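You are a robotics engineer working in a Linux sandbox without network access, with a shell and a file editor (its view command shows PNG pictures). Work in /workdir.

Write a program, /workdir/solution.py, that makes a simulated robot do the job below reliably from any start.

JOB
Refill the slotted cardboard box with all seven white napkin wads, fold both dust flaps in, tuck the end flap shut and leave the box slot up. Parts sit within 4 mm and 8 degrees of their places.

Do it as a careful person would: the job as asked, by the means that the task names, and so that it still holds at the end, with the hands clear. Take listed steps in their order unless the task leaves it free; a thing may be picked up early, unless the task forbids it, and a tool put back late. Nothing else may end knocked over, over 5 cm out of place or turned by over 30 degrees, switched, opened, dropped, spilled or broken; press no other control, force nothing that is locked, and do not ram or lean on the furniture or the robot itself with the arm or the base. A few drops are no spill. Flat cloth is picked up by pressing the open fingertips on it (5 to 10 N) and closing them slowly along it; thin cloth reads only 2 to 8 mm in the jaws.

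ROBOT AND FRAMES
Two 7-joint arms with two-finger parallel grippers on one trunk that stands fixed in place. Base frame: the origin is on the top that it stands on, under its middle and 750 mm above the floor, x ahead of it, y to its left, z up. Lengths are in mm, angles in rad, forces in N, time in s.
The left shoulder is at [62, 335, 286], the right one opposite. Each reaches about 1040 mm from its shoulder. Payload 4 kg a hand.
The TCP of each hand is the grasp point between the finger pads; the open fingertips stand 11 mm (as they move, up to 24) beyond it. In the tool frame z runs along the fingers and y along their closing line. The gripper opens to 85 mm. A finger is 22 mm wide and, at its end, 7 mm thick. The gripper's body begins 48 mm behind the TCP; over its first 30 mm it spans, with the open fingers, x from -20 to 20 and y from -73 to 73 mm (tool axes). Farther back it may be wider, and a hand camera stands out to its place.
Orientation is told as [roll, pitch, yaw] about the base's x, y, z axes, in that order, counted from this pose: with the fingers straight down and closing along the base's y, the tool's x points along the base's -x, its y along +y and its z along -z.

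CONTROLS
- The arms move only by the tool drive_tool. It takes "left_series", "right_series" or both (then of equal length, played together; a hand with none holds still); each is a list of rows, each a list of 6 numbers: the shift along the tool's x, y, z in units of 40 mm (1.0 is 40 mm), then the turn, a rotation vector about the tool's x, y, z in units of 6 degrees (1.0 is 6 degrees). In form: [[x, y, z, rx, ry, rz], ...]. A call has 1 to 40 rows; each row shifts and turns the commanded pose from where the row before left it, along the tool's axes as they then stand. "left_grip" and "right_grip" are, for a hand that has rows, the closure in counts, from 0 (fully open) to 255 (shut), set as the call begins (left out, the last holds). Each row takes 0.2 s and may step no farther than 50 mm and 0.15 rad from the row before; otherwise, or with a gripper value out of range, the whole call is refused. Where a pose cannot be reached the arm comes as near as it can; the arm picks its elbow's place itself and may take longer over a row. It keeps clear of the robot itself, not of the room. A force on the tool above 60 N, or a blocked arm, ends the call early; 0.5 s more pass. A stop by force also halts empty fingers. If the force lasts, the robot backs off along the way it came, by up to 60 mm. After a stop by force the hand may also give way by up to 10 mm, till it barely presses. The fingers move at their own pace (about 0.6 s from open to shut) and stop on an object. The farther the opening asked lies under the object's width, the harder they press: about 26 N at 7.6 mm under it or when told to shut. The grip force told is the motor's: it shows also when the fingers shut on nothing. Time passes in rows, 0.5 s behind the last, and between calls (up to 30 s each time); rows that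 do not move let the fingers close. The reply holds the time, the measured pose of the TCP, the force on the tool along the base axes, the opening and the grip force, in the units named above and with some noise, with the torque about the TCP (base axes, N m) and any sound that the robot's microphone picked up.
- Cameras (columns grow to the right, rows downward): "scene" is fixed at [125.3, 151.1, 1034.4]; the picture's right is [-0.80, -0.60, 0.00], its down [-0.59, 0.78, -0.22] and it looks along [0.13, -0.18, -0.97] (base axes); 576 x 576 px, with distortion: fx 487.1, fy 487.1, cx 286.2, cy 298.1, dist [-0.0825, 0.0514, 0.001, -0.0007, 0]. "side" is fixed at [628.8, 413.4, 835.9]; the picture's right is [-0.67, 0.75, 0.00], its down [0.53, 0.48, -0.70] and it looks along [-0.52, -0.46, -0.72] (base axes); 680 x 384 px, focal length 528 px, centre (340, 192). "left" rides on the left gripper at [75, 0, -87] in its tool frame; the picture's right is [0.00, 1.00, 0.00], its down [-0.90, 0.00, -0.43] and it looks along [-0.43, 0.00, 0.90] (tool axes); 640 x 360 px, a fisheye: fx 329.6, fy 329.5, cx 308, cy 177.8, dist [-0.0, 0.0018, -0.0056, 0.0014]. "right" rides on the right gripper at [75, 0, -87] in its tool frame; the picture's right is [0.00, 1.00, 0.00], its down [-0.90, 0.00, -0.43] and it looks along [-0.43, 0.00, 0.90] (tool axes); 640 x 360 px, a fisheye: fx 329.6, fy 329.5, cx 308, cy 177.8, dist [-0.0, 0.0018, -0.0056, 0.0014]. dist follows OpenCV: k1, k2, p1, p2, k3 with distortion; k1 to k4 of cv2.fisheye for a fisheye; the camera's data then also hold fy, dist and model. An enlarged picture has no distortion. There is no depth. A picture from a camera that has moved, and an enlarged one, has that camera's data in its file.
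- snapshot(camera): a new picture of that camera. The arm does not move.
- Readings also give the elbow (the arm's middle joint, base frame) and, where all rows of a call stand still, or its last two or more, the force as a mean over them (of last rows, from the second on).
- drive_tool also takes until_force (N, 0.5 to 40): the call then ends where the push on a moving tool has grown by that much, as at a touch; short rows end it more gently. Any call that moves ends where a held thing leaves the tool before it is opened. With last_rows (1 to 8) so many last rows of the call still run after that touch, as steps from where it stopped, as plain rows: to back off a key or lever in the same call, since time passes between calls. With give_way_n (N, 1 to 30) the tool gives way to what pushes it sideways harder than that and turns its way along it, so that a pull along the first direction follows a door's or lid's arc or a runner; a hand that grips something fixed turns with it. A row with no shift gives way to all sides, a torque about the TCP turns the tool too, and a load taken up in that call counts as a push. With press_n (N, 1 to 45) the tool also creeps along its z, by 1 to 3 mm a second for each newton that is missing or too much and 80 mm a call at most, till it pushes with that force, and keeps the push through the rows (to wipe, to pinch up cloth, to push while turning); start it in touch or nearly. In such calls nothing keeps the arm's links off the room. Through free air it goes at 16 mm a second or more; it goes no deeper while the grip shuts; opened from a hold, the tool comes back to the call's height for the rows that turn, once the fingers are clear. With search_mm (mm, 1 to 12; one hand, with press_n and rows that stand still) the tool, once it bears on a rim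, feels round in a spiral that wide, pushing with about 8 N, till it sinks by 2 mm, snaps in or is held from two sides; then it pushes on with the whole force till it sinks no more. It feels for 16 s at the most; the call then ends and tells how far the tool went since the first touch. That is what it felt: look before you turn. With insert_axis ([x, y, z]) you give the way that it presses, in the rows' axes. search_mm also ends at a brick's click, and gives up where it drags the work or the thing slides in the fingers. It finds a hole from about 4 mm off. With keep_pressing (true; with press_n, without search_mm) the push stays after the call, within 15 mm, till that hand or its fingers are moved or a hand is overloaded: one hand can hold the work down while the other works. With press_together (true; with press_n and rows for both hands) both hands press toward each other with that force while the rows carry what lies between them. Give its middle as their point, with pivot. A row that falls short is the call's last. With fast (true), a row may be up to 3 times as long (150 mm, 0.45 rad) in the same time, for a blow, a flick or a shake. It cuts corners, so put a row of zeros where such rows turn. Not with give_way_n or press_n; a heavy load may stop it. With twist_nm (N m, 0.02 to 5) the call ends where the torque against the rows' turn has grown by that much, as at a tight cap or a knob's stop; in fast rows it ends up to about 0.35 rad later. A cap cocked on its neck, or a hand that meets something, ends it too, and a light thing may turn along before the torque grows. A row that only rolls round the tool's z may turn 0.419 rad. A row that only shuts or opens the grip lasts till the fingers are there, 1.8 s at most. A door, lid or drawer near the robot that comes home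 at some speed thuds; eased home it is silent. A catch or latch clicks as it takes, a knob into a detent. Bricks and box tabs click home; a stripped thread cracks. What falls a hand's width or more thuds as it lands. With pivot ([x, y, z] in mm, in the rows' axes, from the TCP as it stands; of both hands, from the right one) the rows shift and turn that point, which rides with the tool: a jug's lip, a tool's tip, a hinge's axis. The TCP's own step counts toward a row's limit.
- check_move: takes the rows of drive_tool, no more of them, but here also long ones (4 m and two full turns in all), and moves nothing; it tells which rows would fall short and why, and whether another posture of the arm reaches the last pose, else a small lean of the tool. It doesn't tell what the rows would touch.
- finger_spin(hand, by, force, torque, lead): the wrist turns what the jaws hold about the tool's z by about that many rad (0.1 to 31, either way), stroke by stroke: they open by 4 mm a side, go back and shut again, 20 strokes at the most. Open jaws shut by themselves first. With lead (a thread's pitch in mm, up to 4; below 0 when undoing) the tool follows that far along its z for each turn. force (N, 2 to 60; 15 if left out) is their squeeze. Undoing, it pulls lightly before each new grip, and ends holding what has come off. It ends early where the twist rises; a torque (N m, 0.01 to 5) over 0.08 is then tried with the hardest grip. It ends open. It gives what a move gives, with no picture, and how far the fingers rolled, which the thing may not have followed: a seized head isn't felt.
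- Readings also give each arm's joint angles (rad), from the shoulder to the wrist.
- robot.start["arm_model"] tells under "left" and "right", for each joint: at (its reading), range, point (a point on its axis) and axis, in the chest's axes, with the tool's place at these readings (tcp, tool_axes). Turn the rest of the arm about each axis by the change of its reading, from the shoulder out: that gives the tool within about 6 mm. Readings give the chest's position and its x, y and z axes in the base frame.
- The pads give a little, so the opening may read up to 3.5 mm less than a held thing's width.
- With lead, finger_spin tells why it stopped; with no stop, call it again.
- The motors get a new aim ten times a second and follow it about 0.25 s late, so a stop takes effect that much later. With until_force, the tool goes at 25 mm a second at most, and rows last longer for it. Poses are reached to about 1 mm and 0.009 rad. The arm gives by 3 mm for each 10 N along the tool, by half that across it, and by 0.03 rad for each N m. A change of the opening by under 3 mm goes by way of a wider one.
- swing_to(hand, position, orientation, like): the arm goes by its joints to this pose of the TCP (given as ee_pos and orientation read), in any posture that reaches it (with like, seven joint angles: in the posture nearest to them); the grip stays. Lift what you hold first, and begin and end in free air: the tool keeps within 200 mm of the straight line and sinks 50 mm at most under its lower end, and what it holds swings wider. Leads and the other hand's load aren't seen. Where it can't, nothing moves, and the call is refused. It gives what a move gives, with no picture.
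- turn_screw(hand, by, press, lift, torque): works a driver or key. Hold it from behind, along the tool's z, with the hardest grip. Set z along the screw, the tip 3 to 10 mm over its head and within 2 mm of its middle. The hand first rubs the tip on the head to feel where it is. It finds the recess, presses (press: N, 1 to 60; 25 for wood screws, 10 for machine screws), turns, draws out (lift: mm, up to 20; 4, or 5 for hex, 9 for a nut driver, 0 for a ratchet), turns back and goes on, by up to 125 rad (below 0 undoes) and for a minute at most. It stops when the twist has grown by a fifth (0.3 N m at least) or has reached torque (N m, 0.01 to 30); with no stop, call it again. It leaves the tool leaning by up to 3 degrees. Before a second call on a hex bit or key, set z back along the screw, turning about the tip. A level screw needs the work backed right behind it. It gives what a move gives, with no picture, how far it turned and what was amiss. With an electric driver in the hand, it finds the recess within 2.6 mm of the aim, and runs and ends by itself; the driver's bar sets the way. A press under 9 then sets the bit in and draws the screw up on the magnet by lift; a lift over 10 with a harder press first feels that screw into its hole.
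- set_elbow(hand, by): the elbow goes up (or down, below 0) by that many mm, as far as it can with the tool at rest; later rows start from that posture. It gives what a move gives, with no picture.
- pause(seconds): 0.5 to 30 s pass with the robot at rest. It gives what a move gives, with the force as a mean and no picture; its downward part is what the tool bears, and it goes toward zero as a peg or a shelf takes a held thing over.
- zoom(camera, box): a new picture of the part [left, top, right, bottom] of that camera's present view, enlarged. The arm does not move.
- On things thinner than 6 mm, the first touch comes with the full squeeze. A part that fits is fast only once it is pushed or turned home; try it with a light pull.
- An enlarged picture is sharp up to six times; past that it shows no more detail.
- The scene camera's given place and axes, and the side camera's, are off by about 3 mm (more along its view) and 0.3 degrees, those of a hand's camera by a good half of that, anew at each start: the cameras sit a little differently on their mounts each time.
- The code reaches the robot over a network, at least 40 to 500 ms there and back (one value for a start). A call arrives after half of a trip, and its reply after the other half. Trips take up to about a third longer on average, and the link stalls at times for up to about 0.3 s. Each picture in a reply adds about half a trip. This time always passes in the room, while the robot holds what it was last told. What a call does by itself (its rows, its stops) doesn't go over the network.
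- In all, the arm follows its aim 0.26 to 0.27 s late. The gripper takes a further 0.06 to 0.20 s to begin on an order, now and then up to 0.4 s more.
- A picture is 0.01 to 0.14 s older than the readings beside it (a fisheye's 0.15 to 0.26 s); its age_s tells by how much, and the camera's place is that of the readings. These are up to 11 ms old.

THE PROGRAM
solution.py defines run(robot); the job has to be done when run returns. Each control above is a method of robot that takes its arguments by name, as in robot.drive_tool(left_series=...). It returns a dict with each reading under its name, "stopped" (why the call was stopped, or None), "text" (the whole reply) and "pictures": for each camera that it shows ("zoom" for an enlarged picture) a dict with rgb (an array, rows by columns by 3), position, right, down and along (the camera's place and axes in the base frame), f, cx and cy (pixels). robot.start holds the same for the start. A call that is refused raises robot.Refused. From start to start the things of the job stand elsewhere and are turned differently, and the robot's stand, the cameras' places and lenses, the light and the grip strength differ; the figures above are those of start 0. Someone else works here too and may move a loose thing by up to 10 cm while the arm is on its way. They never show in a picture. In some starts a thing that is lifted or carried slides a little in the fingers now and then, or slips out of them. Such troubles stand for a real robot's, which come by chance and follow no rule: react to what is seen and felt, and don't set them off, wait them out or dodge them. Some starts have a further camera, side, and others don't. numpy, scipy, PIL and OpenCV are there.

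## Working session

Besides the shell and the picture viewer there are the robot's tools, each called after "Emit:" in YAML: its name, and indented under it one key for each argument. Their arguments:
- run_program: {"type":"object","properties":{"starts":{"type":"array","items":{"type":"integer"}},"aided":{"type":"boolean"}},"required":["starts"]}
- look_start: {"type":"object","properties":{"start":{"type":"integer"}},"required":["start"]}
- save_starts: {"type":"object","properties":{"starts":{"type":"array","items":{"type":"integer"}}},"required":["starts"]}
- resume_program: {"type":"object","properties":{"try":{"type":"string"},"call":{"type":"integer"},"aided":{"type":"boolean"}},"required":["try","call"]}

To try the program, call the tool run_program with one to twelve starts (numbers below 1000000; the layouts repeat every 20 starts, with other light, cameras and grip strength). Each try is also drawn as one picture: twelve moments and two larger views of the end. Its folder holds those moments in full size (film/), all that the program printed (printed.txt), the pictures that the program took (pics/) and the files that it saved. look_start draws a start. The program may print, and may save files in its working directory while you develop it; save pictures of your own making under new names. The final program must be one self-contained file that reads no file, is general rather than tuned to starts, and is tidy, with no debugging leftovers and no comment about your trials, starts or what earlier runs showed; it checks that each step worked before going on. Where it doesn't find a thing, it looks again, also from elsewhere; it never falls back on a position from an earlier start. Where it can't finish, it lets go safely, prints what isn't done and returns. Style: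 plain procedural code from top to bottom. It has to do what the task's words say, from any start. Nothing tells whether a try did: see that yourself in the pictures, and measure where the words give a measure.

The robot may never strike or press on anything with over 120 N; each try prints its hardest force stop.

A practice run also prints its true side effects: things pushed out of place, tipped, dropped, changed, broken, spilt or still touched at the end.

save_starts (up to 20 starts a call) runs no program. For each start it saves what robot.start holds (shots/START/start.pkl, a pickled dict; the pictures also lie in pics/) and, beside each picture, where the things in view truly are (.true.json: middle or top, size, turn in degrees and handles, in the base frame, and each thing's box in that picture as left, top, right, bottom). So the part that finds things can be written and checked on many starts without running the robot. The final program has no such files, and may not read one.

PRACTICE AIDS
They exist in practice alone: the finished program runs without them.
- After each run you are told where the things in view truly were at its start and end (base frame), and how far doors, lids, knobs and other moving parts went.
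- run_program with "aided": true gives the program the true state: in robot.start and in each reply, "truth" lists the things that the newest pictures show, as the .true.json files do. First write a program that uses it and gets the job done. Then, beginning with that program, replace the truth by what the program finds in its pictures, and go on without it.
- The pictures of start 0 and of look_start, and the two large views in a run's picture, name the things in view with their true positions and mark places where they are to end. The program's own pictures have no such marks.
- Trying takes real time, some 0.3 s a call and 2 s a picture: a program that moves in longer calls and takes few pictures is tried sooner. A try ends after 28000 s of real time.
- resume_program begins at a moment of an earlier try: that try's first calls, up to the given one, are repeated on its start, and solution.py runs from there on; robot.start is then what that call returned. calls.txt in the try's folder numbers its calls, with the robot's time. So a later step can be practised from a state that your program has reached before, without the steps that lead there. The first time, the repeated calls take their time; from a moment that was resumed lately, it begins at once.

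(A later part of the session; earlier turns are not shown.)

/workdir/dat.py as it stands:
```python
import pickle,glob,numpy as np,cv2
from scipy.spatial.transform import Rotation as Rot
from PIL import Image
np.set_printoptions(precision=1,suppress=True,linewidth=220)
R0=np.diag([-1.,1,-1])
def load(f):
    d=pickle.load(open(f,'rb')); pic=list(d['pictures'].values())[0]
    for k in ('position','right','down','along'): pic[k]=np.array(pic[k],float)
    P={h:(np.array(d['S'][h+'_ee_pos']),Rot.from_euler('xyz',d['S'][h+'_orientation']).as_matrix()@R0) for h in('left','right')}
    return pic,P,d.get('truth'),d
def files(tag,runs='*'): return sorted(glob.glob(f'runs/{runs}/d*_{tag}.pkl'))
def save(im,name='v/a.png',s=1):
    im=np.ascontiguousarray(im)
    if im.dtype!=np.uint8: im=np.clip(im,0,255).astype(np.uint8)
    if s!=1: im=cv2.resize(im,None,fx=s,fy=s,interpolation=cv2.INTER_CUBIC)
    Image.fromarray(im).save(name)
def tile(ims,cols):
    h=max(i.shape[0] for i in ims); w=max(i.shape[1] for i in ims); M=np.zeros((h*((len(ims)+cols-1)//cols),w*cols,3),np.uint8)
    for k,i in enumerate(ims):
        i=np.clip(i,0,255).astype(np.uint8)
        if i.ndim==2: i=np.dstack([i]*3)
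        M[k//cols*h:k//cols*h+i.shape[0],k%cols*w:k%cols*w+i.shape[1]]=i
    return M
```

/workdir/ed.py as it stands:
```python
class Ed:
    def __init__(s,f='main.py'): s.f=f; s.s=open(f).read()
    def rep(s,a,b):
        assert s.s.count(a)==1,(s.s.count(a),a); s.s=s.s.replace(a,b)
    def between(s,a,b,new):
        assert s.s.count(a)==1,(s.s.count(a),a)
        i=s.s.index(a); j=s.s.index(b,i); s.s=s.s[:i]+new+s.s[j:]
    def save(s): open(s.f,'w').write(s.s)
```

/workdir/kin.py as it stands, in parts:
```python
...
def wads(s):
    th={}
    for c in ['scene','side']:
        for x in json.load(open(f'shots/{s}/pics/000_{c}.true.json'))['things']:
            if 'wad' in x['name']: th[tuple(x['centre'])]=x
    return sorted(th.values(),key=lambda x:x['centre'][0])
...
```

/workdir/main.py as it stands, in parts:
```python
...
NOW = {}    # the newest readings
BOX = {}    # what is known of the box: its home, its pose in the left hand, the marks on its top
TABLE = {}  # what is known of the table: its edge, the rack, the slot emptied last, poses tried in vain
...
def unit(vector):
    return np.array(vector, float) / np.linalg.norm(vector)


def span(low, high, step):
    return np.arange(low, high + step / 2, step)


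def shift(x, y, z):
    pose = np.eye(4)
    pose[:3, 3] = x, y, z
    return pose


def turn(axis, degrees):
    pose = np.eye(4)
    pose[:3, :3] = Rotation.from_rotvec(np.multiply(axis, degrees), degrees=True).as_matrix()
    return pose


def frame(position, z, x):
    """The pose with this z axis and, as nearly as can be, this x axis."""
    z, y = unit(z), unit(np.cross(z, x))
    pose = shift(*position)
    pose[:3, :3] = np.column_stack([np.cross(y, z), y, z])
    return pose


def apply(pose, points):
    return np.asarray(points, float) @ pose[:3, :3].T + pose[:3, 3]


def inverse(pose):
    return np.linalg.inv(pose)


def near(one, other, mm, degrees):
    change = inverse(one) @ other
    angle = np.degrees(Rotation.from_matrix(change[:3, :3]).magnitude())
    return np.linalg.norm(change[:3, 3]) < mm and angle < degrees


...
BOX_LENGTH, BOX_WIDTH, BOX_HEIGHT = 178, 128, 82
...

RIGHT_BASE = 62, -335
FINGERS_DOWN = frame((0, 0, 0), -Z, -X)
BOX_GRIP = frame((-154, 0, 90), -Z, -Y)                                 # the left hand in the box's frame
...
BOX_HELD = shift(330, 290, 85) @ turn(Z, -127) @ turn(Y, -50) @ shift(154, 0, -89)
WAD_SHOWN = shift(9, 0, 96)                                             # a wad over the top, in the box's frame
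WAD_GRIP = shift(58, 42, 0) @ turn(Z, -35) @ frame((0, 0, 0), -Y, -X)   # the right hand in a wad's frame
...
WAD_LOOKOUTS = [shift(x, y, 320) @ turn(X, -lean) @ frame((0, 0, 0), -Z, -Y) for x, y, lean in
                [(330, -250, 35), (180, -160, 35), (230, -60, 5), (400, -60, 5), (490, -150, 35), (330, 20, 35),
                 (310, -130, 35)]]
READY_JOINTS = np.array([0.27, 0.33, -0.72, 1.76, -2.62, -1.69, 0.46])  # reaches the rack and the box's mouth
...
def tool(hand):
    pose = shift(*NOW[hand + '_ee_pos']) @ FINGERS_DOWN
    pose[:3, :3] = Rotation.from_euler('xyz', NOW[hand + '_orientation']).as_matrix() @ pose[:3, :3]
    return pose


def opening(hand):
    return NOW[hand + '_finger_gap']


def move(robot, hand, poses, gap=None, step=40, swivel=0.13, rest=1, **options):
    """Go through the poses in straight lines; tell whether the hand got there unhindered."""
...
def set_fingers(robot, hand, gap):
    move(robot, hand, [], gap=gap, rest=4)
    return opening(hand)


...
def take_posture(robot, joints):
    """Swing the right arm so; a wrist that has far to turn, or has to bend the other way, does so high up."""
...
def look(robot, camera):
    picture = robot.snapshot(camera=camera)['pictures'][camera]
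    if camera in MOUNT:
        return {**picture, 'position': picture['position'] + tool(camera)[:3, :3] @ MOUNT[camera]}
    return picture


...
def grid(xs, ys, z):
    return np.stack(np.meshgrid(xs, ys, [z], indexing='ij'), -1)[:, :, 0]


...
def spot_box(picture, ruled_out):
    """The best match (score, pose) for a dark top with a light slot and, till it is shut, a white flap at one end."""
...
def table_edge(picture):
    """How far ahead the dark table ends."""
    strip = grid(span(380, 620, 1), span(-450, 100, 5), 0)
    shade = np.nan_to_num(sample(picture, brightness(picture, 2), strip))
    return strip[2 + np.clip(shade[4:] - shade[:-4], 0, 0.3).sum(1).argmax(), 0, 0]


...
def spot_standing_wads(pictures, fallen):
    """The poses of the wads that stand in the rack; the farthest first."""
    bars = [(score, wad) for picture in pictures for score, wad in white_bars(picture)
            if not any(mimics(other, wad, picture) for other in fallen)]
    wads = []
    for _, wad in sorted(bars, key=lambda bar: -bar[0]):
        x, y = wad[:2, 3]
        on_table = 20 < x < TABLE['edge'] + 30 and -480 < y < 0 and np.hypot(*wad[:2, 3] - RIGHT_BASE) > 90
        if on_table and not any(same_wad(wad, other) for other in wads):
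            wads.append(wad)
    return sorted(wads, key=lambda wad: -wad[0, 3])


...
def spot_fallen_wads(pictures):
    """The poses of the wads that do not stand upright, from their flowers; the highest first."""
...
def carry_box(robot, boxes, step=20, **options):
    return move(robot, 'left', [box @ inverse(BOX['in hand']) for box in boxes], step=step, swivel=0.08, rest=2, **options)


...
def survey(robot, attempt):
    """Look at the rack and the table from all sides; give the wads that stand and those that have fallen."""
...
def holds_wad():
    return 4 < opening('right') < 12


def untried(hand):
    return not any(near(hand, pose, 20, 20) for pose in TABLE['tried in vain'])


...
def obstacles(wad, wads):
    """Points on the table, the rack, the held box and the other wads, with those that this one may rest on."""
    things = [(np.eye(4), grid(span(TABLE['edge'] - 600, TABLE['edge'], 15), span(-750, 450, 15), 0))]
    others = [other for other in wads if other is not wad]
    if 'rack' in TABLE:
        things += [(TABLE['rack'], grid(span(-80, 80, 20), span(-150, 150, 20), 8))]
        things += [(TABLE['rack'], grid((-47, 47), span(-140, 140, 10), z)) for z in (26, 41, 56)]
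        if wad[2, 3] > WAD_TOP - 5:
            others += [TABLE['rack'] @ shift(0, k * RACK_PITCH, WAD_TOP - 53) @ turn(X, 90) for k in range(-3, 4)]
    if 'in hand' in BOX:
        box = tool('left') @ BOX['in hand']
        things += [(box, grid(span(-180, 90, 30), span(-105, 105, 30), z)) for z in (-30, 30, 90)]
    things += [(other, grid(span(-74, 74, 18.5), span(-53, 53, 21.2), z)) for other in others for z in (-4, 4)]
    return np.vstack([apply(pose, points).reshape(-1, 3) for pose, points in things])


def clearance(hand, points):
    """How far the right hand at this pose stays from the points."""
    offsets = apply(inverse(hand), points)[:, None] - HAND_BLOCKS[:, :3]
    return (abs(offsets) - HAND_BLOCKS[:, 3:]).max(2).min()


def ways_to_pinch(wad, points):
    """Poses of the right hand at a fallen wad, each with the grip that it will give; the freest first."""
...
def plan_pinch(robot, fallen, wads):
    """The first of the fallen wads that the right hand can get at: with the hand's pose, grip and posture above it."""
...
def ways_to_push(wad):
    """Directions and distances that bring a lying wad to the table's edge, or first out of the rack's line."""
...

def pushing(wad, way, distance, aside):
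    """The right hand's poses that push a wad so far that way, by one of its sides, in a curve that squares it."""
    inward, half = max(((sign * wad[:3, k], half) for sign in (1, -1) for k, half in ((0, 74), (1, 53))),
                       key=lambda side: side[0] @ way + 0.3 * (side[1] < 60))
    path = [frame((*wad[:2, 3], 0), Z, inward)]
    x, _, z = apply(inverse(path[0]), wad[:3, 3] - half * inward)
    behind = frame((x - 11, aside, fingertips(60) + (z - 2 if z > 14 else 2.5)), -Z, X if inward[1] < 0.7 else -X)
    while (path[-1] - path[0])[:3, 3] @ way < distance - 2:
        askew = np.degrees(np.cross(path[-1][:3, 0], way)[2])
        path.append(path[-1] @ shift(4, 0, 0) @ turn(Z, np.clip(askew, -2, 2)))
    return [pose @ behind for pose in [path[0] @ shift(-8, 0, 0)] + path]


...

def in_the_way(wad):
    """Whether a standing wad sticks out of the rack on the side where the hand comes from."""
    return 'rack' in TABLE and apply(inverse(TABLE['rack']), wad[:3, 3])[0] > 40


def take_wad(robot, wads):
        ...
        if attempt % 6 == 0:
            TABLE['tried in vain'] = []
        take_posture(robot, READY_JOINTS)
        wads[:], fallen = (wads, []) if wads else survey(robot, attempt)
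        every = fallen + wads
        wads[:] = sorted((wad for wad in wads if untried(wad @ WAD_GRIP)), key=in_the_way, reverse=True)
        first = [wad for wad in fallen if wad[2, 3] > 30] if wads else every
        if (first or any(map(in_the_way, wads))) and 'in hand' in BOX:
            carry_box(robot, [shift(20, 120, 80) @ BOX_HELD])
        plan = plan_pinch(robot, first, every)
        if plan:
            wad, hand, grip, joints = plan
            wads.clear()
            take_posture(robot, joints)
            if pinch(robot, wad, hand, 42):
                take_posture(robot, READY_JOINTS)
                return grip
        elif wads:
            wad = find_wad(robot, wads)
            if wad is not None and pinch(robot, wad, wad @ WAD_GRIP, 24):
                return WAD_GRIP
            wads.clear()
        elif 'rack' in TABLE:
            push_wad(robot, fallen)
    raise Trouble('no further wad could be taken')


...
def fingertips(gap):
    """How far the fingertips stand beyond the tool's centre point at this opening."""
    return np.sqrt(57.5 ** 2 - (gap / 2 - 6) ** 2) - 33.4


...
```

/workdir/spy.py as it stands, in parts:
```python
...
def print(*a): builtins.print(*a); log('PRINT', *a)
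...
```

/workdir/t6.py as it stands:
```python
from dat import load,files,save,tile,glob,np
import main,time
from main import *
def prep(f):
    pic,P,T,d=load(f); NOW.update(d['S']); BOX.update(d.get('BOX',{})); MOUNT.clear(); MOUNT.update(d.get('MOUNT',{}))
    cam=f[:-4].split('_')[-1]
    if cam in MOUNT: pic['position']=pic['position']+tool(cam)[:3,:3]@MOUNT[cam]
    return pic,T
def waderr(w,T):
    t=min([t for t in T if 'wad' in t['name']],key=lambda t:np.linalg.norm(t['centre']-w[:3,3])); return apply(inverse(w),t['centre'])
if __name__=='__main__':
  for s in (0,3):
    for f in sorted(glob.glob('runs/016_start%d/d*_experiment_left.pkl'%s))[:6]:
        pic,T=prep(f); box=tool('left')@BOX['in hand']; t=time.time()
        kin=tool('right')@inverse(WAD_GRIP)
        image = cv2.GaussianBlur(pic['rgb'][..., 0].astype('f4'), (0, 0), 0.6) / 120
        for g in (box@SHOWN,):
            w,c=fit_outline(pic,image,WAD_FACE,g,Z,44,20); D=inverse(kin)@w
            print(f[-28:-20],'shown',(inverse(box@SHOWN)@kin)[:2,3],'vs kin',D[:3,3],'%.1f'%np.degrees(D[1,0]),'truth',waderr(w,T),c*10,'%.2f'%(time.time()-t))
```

```bash
cd /workdir && cat > cover.py <<'E'
"""Offline: how often does the planner reach a pinch for a wad that lies flat?"""
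import sys,json,pickle,types,importlib,collections
import numpy as np
M=importlib.import_module(sys.argv[1] if len(sys.argv)>1 else 'main'); globals().update({k:v for k,v in vars(M).items() if not k.startswith('__')})
np.set_printoptions(precision=0,suppress=True,linewidth=200)
def layout(s):
    st=pickle.load(open(f'shots/{s}/start.pkl','rb'))
    T=json.load(open(f'shots/{s}/pics/000_scene.true.json')); T=T if isinstance(T,list) else T['things']
    r=[t for t in T if 'rack' in t['name']][0]
    yaw=r['yaw']%180
    return types.SimpleNamespace(start=st),shift(*r['centre'][:2],0)@turn(Z,yaw)
EDGE=grid(span(-74,74,4),span(-53,53,106/26),0).reshape(-1,3)
def settle(wad,rack):
    """pose resting on table/plate; None if among the pegs"""
    flat=frame((*wad[:2,3],4),Z,wad[:3,0]); p=apply(inverse(rack)@flat,EDGE)
    if ((abs(abs(p[:,0])-47)<6)&(abs(p[:,1])<143)).any(): return None
    on=(abs(p[:,0])<81)&(abs(p[:,1])<146)
    if not on.any(): return flat
    q=EDGE[on].mean(0); d=unit([q[0],q[1],0]); s=EDGE@d; tilt=np.degrees(np.arctan2(8,s[on].min()-s.min()))
    return shift(0,0,-s.min()*np.sin(np.radians(tilt)))@flat@turn(np.cross(d,Z),tilt)
def episode(robot,rack,wad,verbose=False):
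    TABLE['tried in vain']=[]; hist=[]
    for n in range(6):
        if plan_pinch(robot,[wad],[wad]): return 'ok%d'%n,hist
        poses=M.plan_push(robot,[wad]) if hasattr(M,'plan_push') else old_plan(wad)
        if poses is None: return 'no push',hist
        if isinstance(poses,tuple): poses=poses[0]
        w=apply(poses[0],-337*Z)
        if np.linalg.norm(w-(60,-330,286))<240: TABLE['tried in vain'].append(poses[0]); hist.append('reach'); continue
        TABLE['tried in vain'].append(poses[0]); cur=wad
        for p in poses[2:]:
            new=p@inverse(poses[1])@wad; s=settle(new,rack)
            if s is None or (s[2,3]>4.1 and cur[2,3]<4.1): hist.append('bump'); break
            cur=s
        wad=cur; hist.append(wad[:2,3].round())
        if wad[0,3]>TABLE['edge']: return 'fell',hist
    return 'too many',hist
def old_plan(wad):
    pushes=[pushing(wad,*way,aside) for way in ways_to_push(wad) for aside in (0,22,-22)]
    for poses in pushes:
        start,points=poses[0],obstacles(wad,[wad])
        if untried(start) and all(clearance(start@shift(0,y,0),points[points[:,2]>0])>0 for y in (-14,14)): return poses
def case(i):
    rng=np.random.default_rng(i); robot,rack=layout(i%20)
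    TABLE.update(rack=rack,edge=rng.choice([500,551])); BOX['in hand']=inverse(BOX_GRIP)
    h=getattr(M,'BOX_ASIDE',shift(20,120,80)@BOX_HELD)@BOX_GRIP
    NOW.update(left_ee_pos=h[:3,3],left_orientation=Rotation.from_matrix(h[:3,:3]@FINGERS_DOWN[:3,:3]).as_euler('xyz'))
    while 1:
        wad=settle(shift(rng.uniform(170,TABLE['edge']-25),rng.uniform(-430,190),0)@turn(Z,rng.uniform(0,180)),rack)
        if wad is not None and np.hypot(*wad[:2,3]-RIGHT_BASE)>150: break
    r,h=episode(robot,rack,wad)
    return i,r,wad[:3,3],np.degrees(np.arctan2(wad[1,0],wad[0,0])),apply(inverse(rack),wad[:3,3])[:2],rack[:2,3],TABLE['edge'],h
if __name__=='__main__':
    from multiprocessing import Pool
    R=Pool(2).map(case,range(int(sys.argv[2]) if len(sys.argv)>2 else 200))
    print(collections.Counter(r[1] for r in R), 'bumps',sum(any(isinstance(x,str) and x=='bump' for x in r[-1]) for r in R))
    for r in [r for r in R if not r[1].startswith('ok')][:int(sys.argv[3]) if len(sys.argv)>3 else 40]: print(r[0],r[1],r[2],'%.0f'%r[3],'rel',r[4],'rack',r[5],r[6],*r[7])
E
export OMP_NUM_THREADS=1 OPENBLAS_NUM_THREADS=1; time python3 cover.py main 200 60
```

```text
multiprocessing.pool.RemoteTraceback: 
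"""
Traceback (most recent call last):
  File "/workdir/cover.py", line 44, in case
    rng=np.random.default_rng(i); robot,rack=layout(i%20)
                                             ~~~~~~^^^^^^
  File "/workdir/cover.py", line 9, in layout
    r=[t for t in T if 'rack' in t['name']][0]
      ~~~~~~~~~~~~~~~~~~~~~~~~~~~~~~~~~~~~~^^^
IndexError: list index out of range
"""

The above exception was the direct cause of the following exception:

Traceback (most recent call last):
  File "/workdir/cover.py", line 55, in <module>
    R=Pool(2).map(case,range(int(sys.argv[2]) if len(sys.argv)>2 else 200))
IndexError: list index out of range

real	0m16.515s
user	0m27.455s
sys	0m0.335s
```

```bash
cd /workdir && python3 - <<'E'
from ed import Ed
e=Ed('cover.py')
e.rep("""    T=json.load(open(f'shots/{s}/pics/000_scene.true.json')); T=T if isinstance(T,list) else T['things']
""","""    import glob; T=[json.load(open(f)) for f in glob.glob(f'shots/{s}/pics/*.true.json')]; T=[t for x in T for t in (x if isinstance(x,list) else x['things'])]
    if not any('rack' in t['name'] for t in T): return layout((s+1)%20)
""")
e.save()
E
export OMP_NUM_THREADS=1 OPENBLAS_NUM_THREADS=1; time python3 cover.py main 200 60
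```

```text
Counter({'ok1': 131, 'no push': 39, 'ok0': 8, 'ok3': 6, 'too many': 6, 'ok2': 5, 'fell': 2, 'ok4': 2, 'ok5': 1}) bumps 7
0 no push [ 266. -405.    4.] 3 rel [-256.    5.] rack [ 262. -149.] 551 reach reach reach
4 no push [352. 175.   4.] 15 rel [379. -72.] rack [ 273. -202.] 551
8 fell [ 521. -232.    4.] 142 rel [  29. -243.] rack [ 277. -219.] 551 [ 535. -218.] [584. -86.]
16 too many [ 391. -417.    4.] 157 rel [-146. -149.] rack [ 285. -237.] 551 [ 534. -456.] [ 525. -491.] [ 532. -493.] [ 440. -490.] [ 534. -511.] [ 442. -506.]
20 no push [ 334. -355.    4.] 94 rel [-208.  -65.] rack [ 262. -149.] 551 reach reach reach
22 no push [ 241. -375.    4.] 118 rel [-202.   78.] rack [ 329. -177.] 551 reach reach reach
27 no push [ 266. -355.    8.] 58 rel [-153.   86.] rack [ 332. -193.] 500 reach
32 no push [414. 173.   4.] 174 rel [ 392. -223.] rack [ 324. -269.] 551
33 no push [372. 133.   4.] 46 rel [301. -98.] rack [ 264. -164.] 551
35 no push [310. 150.   4.] 170 rel [389. 112.] rack [ 282. -254.] 500
36 no push [291. 124.   4.] 73 rel [351.  87.] rack [ 285. -237.] 500
40 no push [417. 154.   4.] 11 rel [ 297. -165.] rack [ 262. -149.] 551
55 no push [ 480. -295.    9.] 41 rel [  30. -200.] rack [ 282. -254.] 551 bump [ 471. -303.] bump [ 471. -303.]
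57 no push [313.  92.   4.] 61 rel [309.  59.] rack [ 284. -222.] 500
63 no push [ 231. -323.    9.] 66 rel [-151.   90.] rack [ 329. -177.] 500 reach reach
67 no push [ 296. -375.    4.] 164 rel [-176.   57.] rack [ 332. -193.] 551 reach reach reach [ 294. -383.]
73 no push [ 248. -410.    4.] 154 rel [-247.    7.] rack [ 264. -164.] 551 reach reach reach
77 too many [401. -56.   4.] 24 rel [192. -67.] rack [ 284. -222.] 500 bump [415. -80.] bump [415. -80.] bump [415. -80.] bump [415. -80.] [404. -63.] bump [415. -80.]
82 too many [ 474. -295.   10.] 176 rel [-110. -151.] rack [ 329. -177.] 551 [ 534. -295.] [ 531. -371.] [ 439. -371.] [ 534. -376.] [ 442. -375.] [ 534. -380.]
96 too many [431. -90.   4.] 88 rel [ 180. -103.] rack [ 285. -237.] 551 [ 536. -115.] bump [ 457. -110.] [ 535. -126.] [ 538. -115.] bump [ 458. -110.] [ 536. -127.]
100 fell [517. -60.   4.] 142 rel [  80. -258.] rack [ 262. -149.] 551 [533. -43.] [575.  49.]
102 no push [349.  81.   4.] 54 rel [258.  -6.] rack [ 329. -177.] 500
103 no push [ 250. -317.    9.] 155 rel [-144.   72.] rack [ 329. -177.] 551 reach
106 no push [ 513. -344.    9.] 59 rel [ -46. -207.] rack [ 311. -280.] 551 bump [ 497. -389.] bump [ 497. -389.] bump [ 497. -389.]
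107 no push [ 320. -383.    4.] 75 rel [-187.   35.] rack [ 332. -193.] 500 reach reach reach
108 no push [ 243. -383.    4.] 86 rel [-167.    5.] rack [ 277. -219.] 500 reach reach reach
111 no push [ 222. -116.    4.] 118 rel [177.  50.] rack [ 324. -269.] 500 reach reach reach
113 no push [ 216. -340.    4.] 110 rel [-178.   42.] rack [ 264. -164.] 500 reach reach reach
116 no push [437. 163.   4.] 171 rel [426. -44.] rack [ 285. -237.] 500 [346. 165.]
118 no push [ 456. -258.    4.] 39 rel [-116. -190.] rack [ 262. -149.] 500
120 no push [284. 177.   4.] 116 rel [325. -33.] rack [ 262. -149.] 500
137 no push [ 275. -388.    8.] 88 rel [-162.  -37.] rack [ 284. -222.] 500 reach reach reach
139 no push [ 346. -342.    4.] 13 rel [-196.  -78.] rack [ 262. -149.] 500 reach reach reach
144 no push [ 260. -385.    4.] 169 rel [-183.   10.] rack [ 273. -202.] 500 reach reach reach
145 no push [266. 110.   4.] 38 rel [384.  79.] rack [ 311. -280.] 551
146 no push [334.  82.   4.] 64 rel [363.   9.] rack [ 311. -280.] 551
153 too many [ 364. -361.    4.] 154 rel [-194. -107.] rack [ 264. -164.] 551 reach [ 534. -378.] [ 442. -378.] [ 534. -381.] [ 442. -380.] [ 534. -384.]
158 no push [397. 181.   4.] 62 rel [ 325. -146.] rack [ 262. -149.] 500
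160 no push [ 300. -332.    4.] 47 rel [-184.  -32.] rack [ 262. -149.] 500 reach reach reach
163 no push [380. 137.   4.] 78 rel [316. -34.] rack [ 329. -177.] 500
172 too many [452. -66.   4.] 55 rel [ 154. -184.] rack [ 324. -269.] 500 [484. -82.] bump [451. -67.] [483. -83.] bump [457. -72.] bump [479. -83.] bump [479. -83.]
174 no push [424. 142.   4.] 74 rel [421.   2.] rack [ 282. -254.] 500 [332. 147.]
178 no push [ 187. -428.    4.] 137 rel [-276.   85.] rack [ 262. -149.] 551 reach reach reach
179 no push [505. 166.   4.] 23 rel [ 306. -254.] rack [ 262. -149.] 551 [535. 175.] [443. 174.]
180 no push [463. 103.   4.] 36 rel [ 245. -210.] rack [ 262. -149.] 500 [482.  82.] [393. 110.]
189 no push [ 213. -413.    8.] 34 rel [-166.   21.] rack [ 300. -270.] 500 reach reach
194 no push [336. 163.   4.] 55 rel [410.  92.] rack [ 282. -254.] 551
real	3m39.470s
user	7m4.074s
sys	0m0.624s
```

```bash
cd /workdir && python3 - <<'E'
import json,glob,numpy as np
seen={}
for f in glob.glob('shots/*/pics/*.true.json'):
    T=json.load(open(f)); T=T if isinstance(T,list) else T['things']
    for t in T:
        if not any(k in t['name'] for k in ('wad','rack','flap','slotted','tuck')) and t.get('size'):
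            seen[(f.split('/')[1],t['name'])]=(np.round(t['centre']).astype(int).tolist(),t['size'])
for k,v in sorted(seen.items(),key=lambda kv:-kv[1][0][2])[:25]: print(k,v)
print(len(seen), max(v[0][0] for v in seen.values()))
print(sorted((v[0][:2] for v in seen.values() if v[0][0]>150),key=lambda p:p[1]))
E
cat runs/0{3[3-9],4[0-3]}_start*/log.txt | grep -A3 DROPPED | grep survey | sed 's/.*true //' | tr ')' '\n' | sed 's/.*(//' | grep , | awk -F, '{k=int($1/12) "_" int($2/12); if(!c[k]++) printf "(%s) ", $0}'
```

```text
(364, -138, 98, 92, 60) (278, 209, 70, -127, 50) (273, 112, 4, 100, 180) (285, 219, 81, -127, 50) (288, 225, 86, -127, 50) (333, -51, 60, -110, 51) (276, 6, 4, 143, 180) (340, 21, 13, 69, 180) (200, 56, 4, 130, 180) (284, 111, 4, 97, 180) (304, -18, 53, 128, 90) (265, 17, 4, 142, 180) (184, 50, 4, 145, 180) (273, 102, 4, 111, 180) (271, 10, 4, 143, 180) (383, -20, 9, 55, 174) (308, 76, 4, 71, 180) (323, -447, 53, 89, 90) (303, -170, 74, -167, 65) (309, -44, 4, -174, 180) (371, -144, 8, 76, 3) (362, -295, 65, 77, 90) (364, -123, 70, -100, 67) (332, 10, 4, 72, 180) (398, -178, 85, 83, 89) (317, -38, 4, -142, 0) (396, -77, 10, 51, 175) (341, 78, 4, 44, 180) (228, 53, 10, 130, 174) (540, 94, 4, 49, 180) (343, 25, 4, -111, 0) (380, -48, 4, 60, 180) (288, 90, 69, 85, 115) (291, 127, 4, 85, 180) (298, 25, 4, 106, 180) (288, -87, 46, -91, 27) (314, 18, 4, 111, 180) (252, -157, 60, 89, 180) (223, -114, 8, 126, 3) (302, 98, 4, 94, 180) (275, -20, 4, 110, 180) (251, -135, 70, 176, 48) (340, 41, 4, 83, 180) (260, 28, 11, 115, 176) (215, -105, 33, 177, 34) Traceback (most recent call last):
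  File "<stdin>", line 9, in <module>
ValueError: max() iterable argument is empty
```

```bash
cd /workdir && python3 - <<'E'
import json,glob,numpy as np,pickle
seen={}
for r in sorted(glob.glob('runs/*_start*')):
    s=int(r.split('start')[1])%20
    fs=sorted(glob.glob(r+'/d*_find_box_*.pkl'))[:3]
    for f in fs:
        for t in pickle.load(open(f,'rb')).get('truth') or []:
            if not any(k in t['name'] for k in ('wad','rack','flap','slotted','tuck')) and t.get('size'):
                seen[(s,t['name'])]=(np.round(t['centre']).astype(int).tolist(),t['size'])
for k,v in sorted(seen.items(),key=lambda kv:-kv[1][0][2])[:14]: print(k,v)
print(len(seen), max(v[0][0] for v in seen.values()))
print(sorted((v[0][:2] for v in seen.values() if v[0][0]>150),key=lambda p:p[1]))
E
```

```text
Traceback (most recent call last):
  File "<stdin>", line 11, in <module>
ValueError: max() iterable argument is empty
```

```bash
cd /workdir && python3 - <<'E'
import json,glob,numpy as np,pickle,collections
seen={}
for r in sorted(glob.glob('runs/0[34]*_start*')):
    s=int(r.split('start')[1])%20
    fs=sorted(glob.glob(r+'/d*_left.pkl')); fs=fs[:12]+fs[-25::5]
    for f in fs:
        for t in pickle.load(open(f,'rb')).get('truth') or []:
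            if not any(k in t['name'] for k in ('wad','rack','flap','slotted','tuck')) and t.get('size'):
                seen[(s,t['name'])]=(np.round(t['centre']).astype(int).tolist(),t['size'])
for k,v in sorted(seen.items(),key=lambda kv:-kv[1][0][2])[:14]: print(k,v)
print(len(seen))
print(sorted((v[0][:2] for v in seen.values() if v[0][0]>150),key=lambda p:p[1]))
E
ls runs/043_start52 | head -20
```

```text
(2, 'artificial rose bunch') ([-157, 195, 129], [152.0, 176.0, 200.0])
(0, 'artificial rose bunch') ([-156, 195, 129], [152.0, 176.0, 200.0])
(1, 'artificial rose bunch') ([-157, 195, 129], [152.0, 176.0, 200.0])
(3, 'artificial rose bunch') ([-107, 195, 129], [152.0, 176.0, 200.0])
(4, 'artificial rose bunch') ([-156, 195, 129], [152.0, 176.0, 200.0])
(5, 'artificial rose bunch') ([-156, 195, 129], [152.0, 176.0, 200.0])
(12, 'artificial rose bunch') ([-106, 145, 129], [152.0, 176.0, 200.0])
(13, 'artificial rose bunch') ([-156, 195, 129], [152.0, 176.0, 200.0])
(14, 'artificial rose bunch') ([-106, 145, 129], [152.0, 176.0, 200.0])
(15, 'artificial rose bunch') ([-157, 195, 129], [152.0, 176.0, 200.0])
(16, 'artificial rose bunch') ([-157, 195, 129], [152.0, 176.0, 200.0])
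(17, 'artificial rose bunch') ([-157, 195, 129], [152.0, 176.0, 200.0])
(18, 'artificial rose bunch') ([-157, 195, 129], [152.0, 176.0, 200.0])
(19, 'artificial rose bunch') ([-106, 145, 129], [152.0, 176.0, 200.0])
51
[]
calls.txt
d003_find_box_scene.pkl
d004_find_box_side.pkl
d005_find_box_left.pkl
d007_approach_box_left.pkl
d008_calibrate_camera_left.pkl
d010_calibrate_camera_left.pkl
d012_calibrate_camera_left.pkl
d015_approach_box_left.pkl
d018_grip_box_left.pkl
d020_held_box_left.pkl
d025_survey_right.pkl
d027_survey_right.pkl
d029_survey_right.pkl
d031_survey_right.pkl
d033_survey_right.pkl
d035_survey_right.pkl
d037_survey_right.pkl
d039_find_wad_right.pkl
d044_held_box_left.pkl
```

```bash
cd /workdir && cat > t23.py <<'E'
import sys; sys.argv=['x','main']
from cover import *
from multiprocessing import Pool
def f(a):
    edge,y,yaw=a
    robot,rack=layout(0); TABLE.update(rack=shift(200,-900,0),edge=edge); TABLE['tried in vain']=[]
    wad=shift(edge-17,y,4)@turn(Z,yaw); p=plan_pinch(robot,[wad],[wad])
    return len(ways_to_pinch(wad,obstacles(wad,[wad]))), p is not None
if __name__=='__main__':
  with Pool(2) as P:
    for edge in (500,551):
        for yaw in (0,45,90,135):
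            print(edge,yaw,' '.join('%4d:%2d%s'%(y,n,'+' if ok else '-') for y,(n,ok) in zip(range(-500,201,70),P.map(f,[(edge,y,yaw) for y in range(-500,201,70)]))))
E
export OMP_NUM_THREADS=1 OPENBLAS_NUM_THREADS=1; time python3 t23.py
```

```text
500 0 -500:56+ -430:56+ -360:56+ -290:56+ -220:56+ -150:56+  -80:56+  -10:56+   60:56+  130:56+  200:56+
500 45 -500:36- -430:36- -360:36- -290:36- -220:36- -150:36-  -80:36-  -10:36-   60:36-  130:36-  200:36-
500 90 -500:40+ -430:40+ -360:40+ -290:40+ -220:40+ -150:40+  -80:40+  -10:40+   60:40+  130:40+  200:40+
500 135 -500:36- -430:36- -360:36- -290:36- -220:36- -150:36-  -80:36+  -10:36+   60:36+  130:36+  200:36-
551 0 -500:56+ -430:56+ -360:56- -290:56- -220:56+ -150:56+  -80:56+  -10:56+   60:56+  130:56+  200:56-
551 45 -500:36- -430:36- -360:36- -290:36- -220:36- -150:36-  -80:36-  -10:36-   60:36-  130:36-  200:36-
551 90 -500:40+ -430:40+ -360:40+ -290:40+ -220:40+ -150:40+  -80:40+  -10:40+   60:40+  130:40+  200:40+
551 135 -500:36- -430:36- -360:36- -290:36- -220:36- -150:36-  -80:36-  -10:36-   60:36-  130:36-  200:36-
real	1m46.876s
user	3m19.237s
sys	0m0.437s
```

```bash
cd /workdir && python3 - <<'E'
from ed import Ed
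e=Ed()
e.rep("RIGHT_BASE = 62, -335\n","RIGHT_SHOULDER = 62, -335, 286\n")
e.rep("np.hypot(*wad[:2, 3] - RIGHT_BASE) > 90","np.hypot(*wad[:2, 3] - RIGHT_SHOULDER[:2]) > 90")
e.rep("WAD_SHOWN = shift(9","BOX_ASIDE = shift(0, 170, 130) @ BOX_HELD                               # out of the right hand's way\nWAD_SHOWN = shift(9")
e.rep("[shift(20, 120, 80) @ BOX_HELD]","[BOX_ASIDE]")
e.rep('''    """Points on the table, the rack, the held box and the other wads, with those that this one may rest on."""''',
'''    """Points on the table, the trunk, the rack, the held box and the other wads, with those that may bear this one."""''')
e.rep("""    others = [other for other in wads if other is not wad]
""","""    things += [(np.eye(4), grid((-60, 0, 60), (-60, 0, 60), z)) for z in span(20, 500, 40)]
    others = [other for other in wads if other is not wad]
""")
e.rep("grid(span(-180, 90, 30), span(-105, 105, 30), z)) for z in (-30, 30, 90)]","grid(span(-180, 90, 30), span(-75, 75, 30), z)) for z in (0, 41, 82)]")
e.between("def pushing(wad","def in_the_way",'''def pushing(wad, way, distance, lean, aside):
    """The right hand's poses that push a wad so far that way, by one of its sides, in a curve that squares it."""
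    inward, half = max(((sign * wad[:3, k], half) for sign in (1, -1) for k, half in ((0, 74), (1, 53))),
                       key=lambda side: side[0] @ way + 0.3 * (side[1] < 60))
    path = [frame((*wad[:2, 3], 0), Z, inward)]
    x, _, z = apply(inverse(path[0]), wad[:3, 3] - half * inward)
    touch = shift(x, aside, z - 2 if z > 14 else 2.5) @ turn(Y, lean)
    behind = touch @ frame((-11, 0, fingertips(60)), -Z, X if inward[1] < 0.7 else -X)
    farthest = max(TABLE['edge'] - 19, wad[0, 3])
    while (path[-1] - path[0])[:3, 3] @ way < distance - 2 and path[-1][0, 3] <= farthest:
        askew = np.degrees(np.cross(path[-1][:3, 0], way)[2])
        path.append(path[-1] @ shift(4, 0, 0) @ turn(Z, np.clip(askew, -2, 2)))
    return [pose @ behind for pose in [path[0] @ shift(-8, 0, 0)] + path]


def plan_push(fallen):
    """The poses of the first push that the right hand has room and reach for; None if there is none."""
    for wad in fallen:
        points = obstacles(wad, fallen)
        for (way, distance), lean, aside in product(ways_to_push(wad), (0, 30), (0, 22, -22)):
            poses = pushing(wad, way, distance, lean, aside)
            room = min(clearance(poses[0] @ shift(0, y, 0), points[points[:, 2] > 0]) for y in (-14, 14))
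            reach = np.linalg.norm(apply(poses[0], -WRIST * Z) - RIGHT_SHOULDER)
            if room > 0 and reach > 255 and len(poses) > 3 and untried(poses[0]):
                return poses
    return None


def push_wad(robot, poses):
    """Push on, with the open fingertips, a wad that cannot be pinched where it lies."""
    TABLE['tried in vain'].append(poses[0])
    if move(robot, 'right', [shift(0, 0, 200) @ poses[0], shift(0, 0, 25) @ poses[0]], gap=60, step=25):
        move(robot, 'right', poses, step=6, until_force=4)
    hand = shift(*(poses[-2] - poses[-1])[:3, 3]) @ tool('right')
    move(robot, 'right', [hand, frame((*hand[:2, 3], 270), hand[:3, 2], hand[:3, 0])], step=25)


''')
e.rep("""        elif 'rack' in TABLE:
            push_wad(robot, fallen)
""","""        elif 'rack' in TABLE and (poses := plan_push(fallen)):
            push_wad(robot, poses)
""")
e.rep("FINGERS_DOWN = frame","WRIST = 337         # from the tool's centre point to the wrist's bend\nFINGERS_DOWN = frame")
e.save()
e=Ed('cover.py')
e.rep("M.plan_push(robot,[wad])","M.plan_push([wad])")
e.rep("wad[:2,3]-RIGHT_BASE","wad[:2,3]-(62,-335)")
e.save()
E
export OMP_NUM_THREADS=1 OPENBLAS_NUM_THREADS=1; time python3 cover.py main 200 60
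```

```text
Counter({'ok1': 161, 'ok3': 10, 'too many': 8, 'ok0': 8, 'no push': 6, 'ok2': 4, 'ok4': 2, 'ok5': 1}) bumps 9
4 too many [352. 175.   4.] 15 rel [379. -72.] rack [ 273. -202.] 551 [536. 179.] [448. 179.] [536. 179.] [448. 179.] [536. 179.] [448. 179.]
8 no push [ 521. -232.    4.] 142 rel [  29. -243.] rack [ 277. -219.] 551 [ 535. -218.]
16 too many [ 391. -417.    4.] 157 rel [-146. -149.] rack [ 285. -237.] 551 [ 534. -456.] [ 525. -491.] [ 532. -493.] [ 440. -490.] [ 534. -511.] [ 442. -506.]
55 no push [ 480. -295.    9.] 41 rel [  30. -200.] rack [ 282. -254.] 551 bump [ 471. -303.] bump [ 471. -303.] bump [ 471. -303.] bump [ 471. -303.] bump [ 471. -303.]
77 too many [401. -56.   4.] 24 rel [192. -67.] rack [ 284. -222.] 500 bump [415. -80.] bump [415. -80.] bump [415. -80.] bump [415. -80.] bump [415. -80.] bump [415. -80.]
82 too many [ 474. -295.   10.] 176 rel [-110. -151.] rack [ 329. -177.] 551 [ 534. -295.] [ 531. -371.] [ 439. -371.] [ 534. -376.] [ 442. -375.] [ 534. -380.]
100 no push [517. -60.   4.] 142 rel [  80. -258.] rack [ 262. -149.] 551 [533. -43.]
103 too many [ 250. -317.    9.] 155 rel [-144.   72.] rack [ 329. -177.] 551 [ 532. -341.] [ 530. -373.] [ 438. -373.] [ 534. -378.] [ 442. -377.] [ 534. -382.]
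106 no push [ 513. -344.    9.] 59 rel [ -46. -207.] rack [ 311. -280.] 551 bump [ 497. -389.] bump [ 497. -389.] bump [ 497. -389.]
118 no push [ 456. -258.    4.] 39 rel [-116. -190.] rack [ 262. -149.] 500
140 too many [391.   8.   8.] 40 rel [ 153. -135.] rack [ 262. -149.] 551 bump [399.  -0.] bump [399.  -0.] bump [399.  -0.] bump [399.  -0.] bump [399.  -0.] [372.  38.]
153 too many [ 364. -361.    4.] 154 rel [-194. -107.] rack [ 264. -164.] 551 [ 534. -378.] [ 442. -378.] [ 534. -381.] [ 442. -380.] [ 534. -384.] [ 442. -383.]
172 too many [452. -66.   4.] 55 rel [ 154. -184.] rack [ 324. -269.] 500 [484. -82.] bump [451. -67.] [483. -83.] bump [457. -72.] bump [479. -83.] bump [457. -73.]
178 no push [ 187. -428.    4.] 137 rel [-276.   85.] rack [ 262. -149.] 551
real	4m7.793s
user	8m10.879s
sys	0m0.577s
```

```bash
cd /workdir && python3 - <<'E'
from ed import Ed
e=Ed()
e.rep("""    inward, half = max(((sign * wad[:3, k], half) for sign in (1, -1) for k, half in ((0, 74), (1, 53))),
                       key=lambda side: side[0] @ way + 0.3 * (side[1] < 60))
""","""    beside = apply(inverse(TABLE['rack']), wad[:3, 3])[0]
    outward = 0.4 * np.sign(beside) * TABLE['rack'][:3, 0] * (100 < abs(beside) < 220)
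    inward, half = max(((sign * wad[:3, k], half) for sign in (1, -1) for k, half in ((0, 74), (1, 53))),
                       key=lambda side: side[0] @ (way + outward) + 0.3 * (side[1] < 60))
""")
e.between("def survey(","def find_wad",'''def survey(robot, attempt):
    """Look at the rack and the table from all sides; give the wads that stand and those that have fallen."""
    pictures, elsewhere = [], [(0, 0, 0), (30, 30, -40), (-20, -40, -40)][attempt % 3]
    for lookout in WAD_LOOKOUTS if attempt else WAD_LOOKOUTS[:-4] + WAD_LOOKOUTS[-1:]:
        move(robot, 'right', [shift(*elsewhere) @ lookout], gap=0, rest=2)
        pictures.append(look(robot, 'right'))
    TABLE['edge'] = table_edge(max(pictures, key=lambda picture: picture['position'][0]))
    fallen = spot_fallen_wads(pictures)
    return spot_standing_wads(pictures, fallen), fallen


''')
e.save()
E
grep -n "WAD_LOOKOUTS" -A2 main.py | head; python3 - <<'E'
import sys; sys.path.insert(0,'/workdir')
from main import *
np.set_printoptions(precision=0,suppress=True)
for L in WAD_LOOKOUTS:
    c=apply(L,[75,0,-87]); a=L[:3,:3]@[-0.43,0,0.9]; print(L[:3,3],c,'looks at',c-a*c[2]/a[2])
E
```

```text
120:WAD_LOOKOUTS = [shift(x, y, 320) @ turn(X, -lean) @ frame((0, 0, 0), -Z, -Y) for x, y, lean in
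121-                [(330, -250, 35), (180, -160, 35), (230, -60, 5), (400, -60, 5), (490, -150, 35), (330, 20, 35),
122-                 (310, -130, 35)]]
--
691:    for lookout in WAD_LOOKOUTS if attempt else WAD_LOOKOUTS[:-4] + WAD_LOOKOUTS[-1:]:
692-        move(robot, 'right', [shift(*elsewhere) @ lookout], gap=0, rest=2)
693-        pictures.append(look(robot, 'right'))
[ 330. -250.  320.] [ 330. -262.  434.] looks at [ 330. -334.    0.]
[ 180. -160.  320.] [ 180. -172.  434.] looks at [ 180. -244.    0.]
[230. -60. 320.] [ 230. -127.  413.] looks at [230.  28.   0.]
[400. -60. 320.] [ 400. -127.  413.] looks at [400.  28.   0.]
[ 490. -150.  320.] [ 490. -162.  434.] looks at [ 490. -234.    0.]
[330.  20. 320.] [330.   8. 434.] looks at [330. -64.   0.]
[ 310. -130.  320.] [ 310. -142.  434.] looks at [ 310. -214.    0.]
```

```bash
cd /workdir && python3 - <<'E'
from ed import Ed
e=Ed()
e.rep("shift(0, 170, 130) @ BOX_HELD                               #","shift(0, 170, 80) @ BOX_HELD                                #")
e.rep("""                 (310, -130, 35)]]
""","""                 (310, -130, 35), (290, 110, 20), (470, 80, 20), (430, -310, 20)]]
""")
e.rep("WAD_LOOKOUTS if attempt else WAD_LOOKOUTS[:-4] + WAD_LOOKOUTS[-1:]:","WAD_LOOKOUTS if attempt else WAD_LOOKOUTS[:-3]:")
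e.between("    if near(tool('right'), hand, 8, 5) and set_fingers","    set_fingers(robot, 'right', gap)\n    if not move",'''    if near(tool('right'), hand, 8, 5) and set_fingers(robot, 'right', 0) > 4:
        move(robot, 'right', [out, up @ out], step=15)
        if holds_wad() and not NOW['stopped']:
            return True
        if opening('right') > 4:
            TABLE['tried in vain'].append(hand)
            move(robot, 'right', [out] if tool('right')[2, 3] > out[2, 3] else [], step=15)
            move(robot, 'right', [hand], step=5, until_force=5)
    else:
        TABLE['tried in vain'].append(hand)
''')
e.rep("""        take_posture(robot, READY_JOINTS)
        wads[:], fallen =""","""        take_posture(robot, READY_JOINTS)
        if attempt:
            make_room(robot)
        wads[:], fallen =""")
e.rep("""        if (first or any(map(in_the_way, wads))) and 'in hand' in BOX:
            carry_box(robot, [BOX_ASIDE])
""","""        if first or any(map(in_the_way, wads)):
            make_room(robot)
""")
e.rep("""                take_posture(robot, READY_JOINTS)
                return grip
""","""                take_posture(robot, READY_JOINTS)
                if holds_wad():
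                    return grip
""")
e.rep('''def take_wad(robot, wads):''','''def make_room(robot):
    """Take the held box out of the right hand's way."""
    if 'in hand' in BOX and opening('left') > 38:
        carry_box(robot, [BOX_ASIDE])


def take_wad(robot, wads):''')
e.rep("""        elif swings:
""","""        elif swings and holds_wad():
""")
e.rep("grid(span(-330, 330, 3), span(-330, 330, 3), BOX_HEIGHT)","grid(span(-390, 390, 3), span(-390, 390, 3), BOX_HEIGHT)")
e.rep("area = shift(260, 60, 0) @ turn(Z, heading)","area = shift(260, 150, 0) @ turn(Z, heading)")
e.save()
E
cat > t24.py <<'E'
from t6 import *
import sys
bad=0;n=0;S=[]
for r in sorted(glob.glob('runs/0[34]*_start*')):
    fs=sorted(glob.glob(r+'/d00[0-9]_find_box_*.pkl'))
    if not fs or (int(r[5:8]),) not in ((35,),(36,),(37,),(39,),(43,)): continue
    res=[]
    for f in fs:
        pic,T=prep(f); BOX.clear(); t=time.time(); s,g=spot_box(pic,[]); b=[t for t in T if 'slotted' in t['name']]
        res.append((s,np.linalg.norm(apply(g,[-89,0,41])-b[0]['centre']) if b and g is not None else -1))
    print(r[5:],' '.join('%.2f/%.0f'%x for x in res),end=' | ')
print(time.time()-t)
E
python3 t24.py
```

```text
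035_start0 0.67/7 0.72/4 0.38/471 0.58/8 | 035_start1 0.75/3 0.73/7 0.51/420 0.64/3 | 035_start3 0.79/9 0.71/13 0.55/427 0.67/3 | 035_start4 0.77/4 0.79/1 0.51/431 0.62/4 | 036_start0 0.67/7 0.72/4 0.38/471 0.58/8 | 036_start1 0.75/3 0.73/7 0.51/420 0.64/3 | 036_start4 0.77/4 0.79/1 0.51/431 0.62/10 | 036_start5 0.63/3 0.63/279 0.51/408 0.65/4 | 037_start32 0.71/3 0.77/8 0.51/322 0.63/5 | 037_start33 0.79/4 0.64/10 0.39/457 0.60/8 | 037_start34 0.67/2 0.73/10 0.51/329 0.60/5 | 037_start35 0.76/4 0.72/13 0.51/418 0.65/4 | 037_start36 0.74/5 0.70/4 0.50/426 0.70/2 | 037_start37 0.74/4 0.68/10 0.30/534 0.67/7 | 037_start38 0.56/6 0.70/1 0.48/435 0.64/2 | 037_start39 0.72/6 0.68/16 0.50/314 0.58/12 | 039_start35 0.77/4 0.72/11 0.46/400 0.64/4 | 039_start41 0.74/5 0.65/8 0.44/394 0.63/4 | 039_start42 0.63/8 0.71/5 0.46/402 0.64/2 | 039_start43 0.83/4 0.71/9 0.47/331 0.62/4 | 039_start44 0.64/4 0.70/4 0.46/400 0.66/5 | 039_start45 0.66/5 0.75/3 0.44/402 0.64/4 | 043_start43 0.83/4 0.72/9 0.76/2 | 043_start51 0.81/1 0.49/11 0.51/408 | 043_start52 0.75/8 0.79/4 0.75/2 | 043_start53 0.79/3 0.73/10 0.50/406 | 043_start54 0.65/6 0.77/2 0.77/2 | 043_start55 0.78/4 0.70/14 0.51/409 | 043_start56 0.75/6 0.71/5 0.51/407 | 043_start57 0.72/4 0.71/3 0.50/409 | 0.12196207046508789
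```

```bash
cd /workdir && cat > t24.py <<'E'
from t6 import *
import main_v6
for r in ['036_start5','037_start32','037_start38','043_start51','043_start53','043_start55']:
    for f in sorted(glob.glob('runs/'+r+'/d00[0-9]_find_box_*.pkl')):
        pic,T=prep(f); BOX.clear(); o=[]
        for M in (main_v6,main):
            s,g=M.spot_box(pic,[]); o.append('%.2f %s'%(s,apply(g,[-89,0,41])[:2].round()))
        print(r,f[-24:-4],*o,[np.round(t['centre'])[:2] for t in T if 'slotted' in t['name']])
save(tile([prep(sorted(glob.glob('runs/'+r+'/d00[0-9]_find_box_left.pkl'))[0])[0]['rgb'] for r in ('043_start53','043_start54')],2))
E
python3 t24.py
```

```text
036_start5 /d001_find_box_scene 0.63 [179.  83.] 0.63 [179.  83.] [array([180.,  80.])]
036_start5 5/d002_find_box_side 0.61 [173.  89.] 0.63 [201. 358.] [array([180.,  80.])]
036_start5 5/d003_find_box_left 0.43 [377. 318.] 0.51 [353. 449.] [array([180.,  80.])]
036_start5 5/d005_find_box_left 0.64 [175.  82.] 0.65 [176.  81.] [array([180.,  80.])]
037_start32 /d001_find_box_scene 0.71 [233.  28.] 0.71 [233.  29.] [array([230.,  30.])]
037_start32 2/d002_find_box_side 0.77 [224.  35.] 0.77 [224.  35.] [array([230.,  30.])]
037_start32 2/d003_find_box_left 0.50 [381. 310.] 0.51 [382. 314.] [array([230.,  30.])]
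037_start32 2/d005_find_box_left 0.62 [221.  29.] 0.63 [225.  29.] [array([230.,  30.])]
037_start38 /d001_find_box_scene 0.56 [179.  86.] 0.56 [179.  86.] [array([180.,  80.])]
037_start38 8/d002_find_box_side 0.70 [179.  80.] 0.70 [179.  80.] [array([180.,  80.])]
037_start38 8/d003_find_box_left 0.34 [403.  14.] 0.48 [362. 476.] [array([180.,  80.])]
037_start38 8/d005_find_box_left 0.64 [175.  82.] 0.64 [179.  81.] [array([180.,  80.])]
043_start51 /d003_find_box_scene 0.81 [178.  81.] 0.81 [179.  81.] [array([180.,  81.])]
043_start51 1/d004_find_box_side 0.49 [186.  72.] 0.49 [185.  71.] [array([180.,  81.])]
043_start51 1/d005_find_box_left 0.45 [305. 261.] 0.51 [270. 479.] [array([180.,  81.])]
043_start53 /d003_find_box_scene 0.80 [180.  78.] 0.79 [181.  78.] [array([180.,  80.])]
043_start53 3/d004_find_box_side 0.73 [170.  77.] 0.73 [170.  77.] [array([180.,  80.])]
043_start53 3/d005_find_box_left 0.45 [307. 259.] 0.50 [278. 474.] [array([180.,  80.])]
043_start55 /d003_find_box_scene 0.78 [176.  80.] 0.78 [176.  80.] [array([180.,  80.])]
043_start55 5/d004_find_box_side 0.70 [167.  86.] 0.70 [167.  86.] [array([180.,  80.])]
043_start55 5/d005_find_box_left 0.45 [307. 264.] 0.51 [274. 479.] [array([180.,  80.])]
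```

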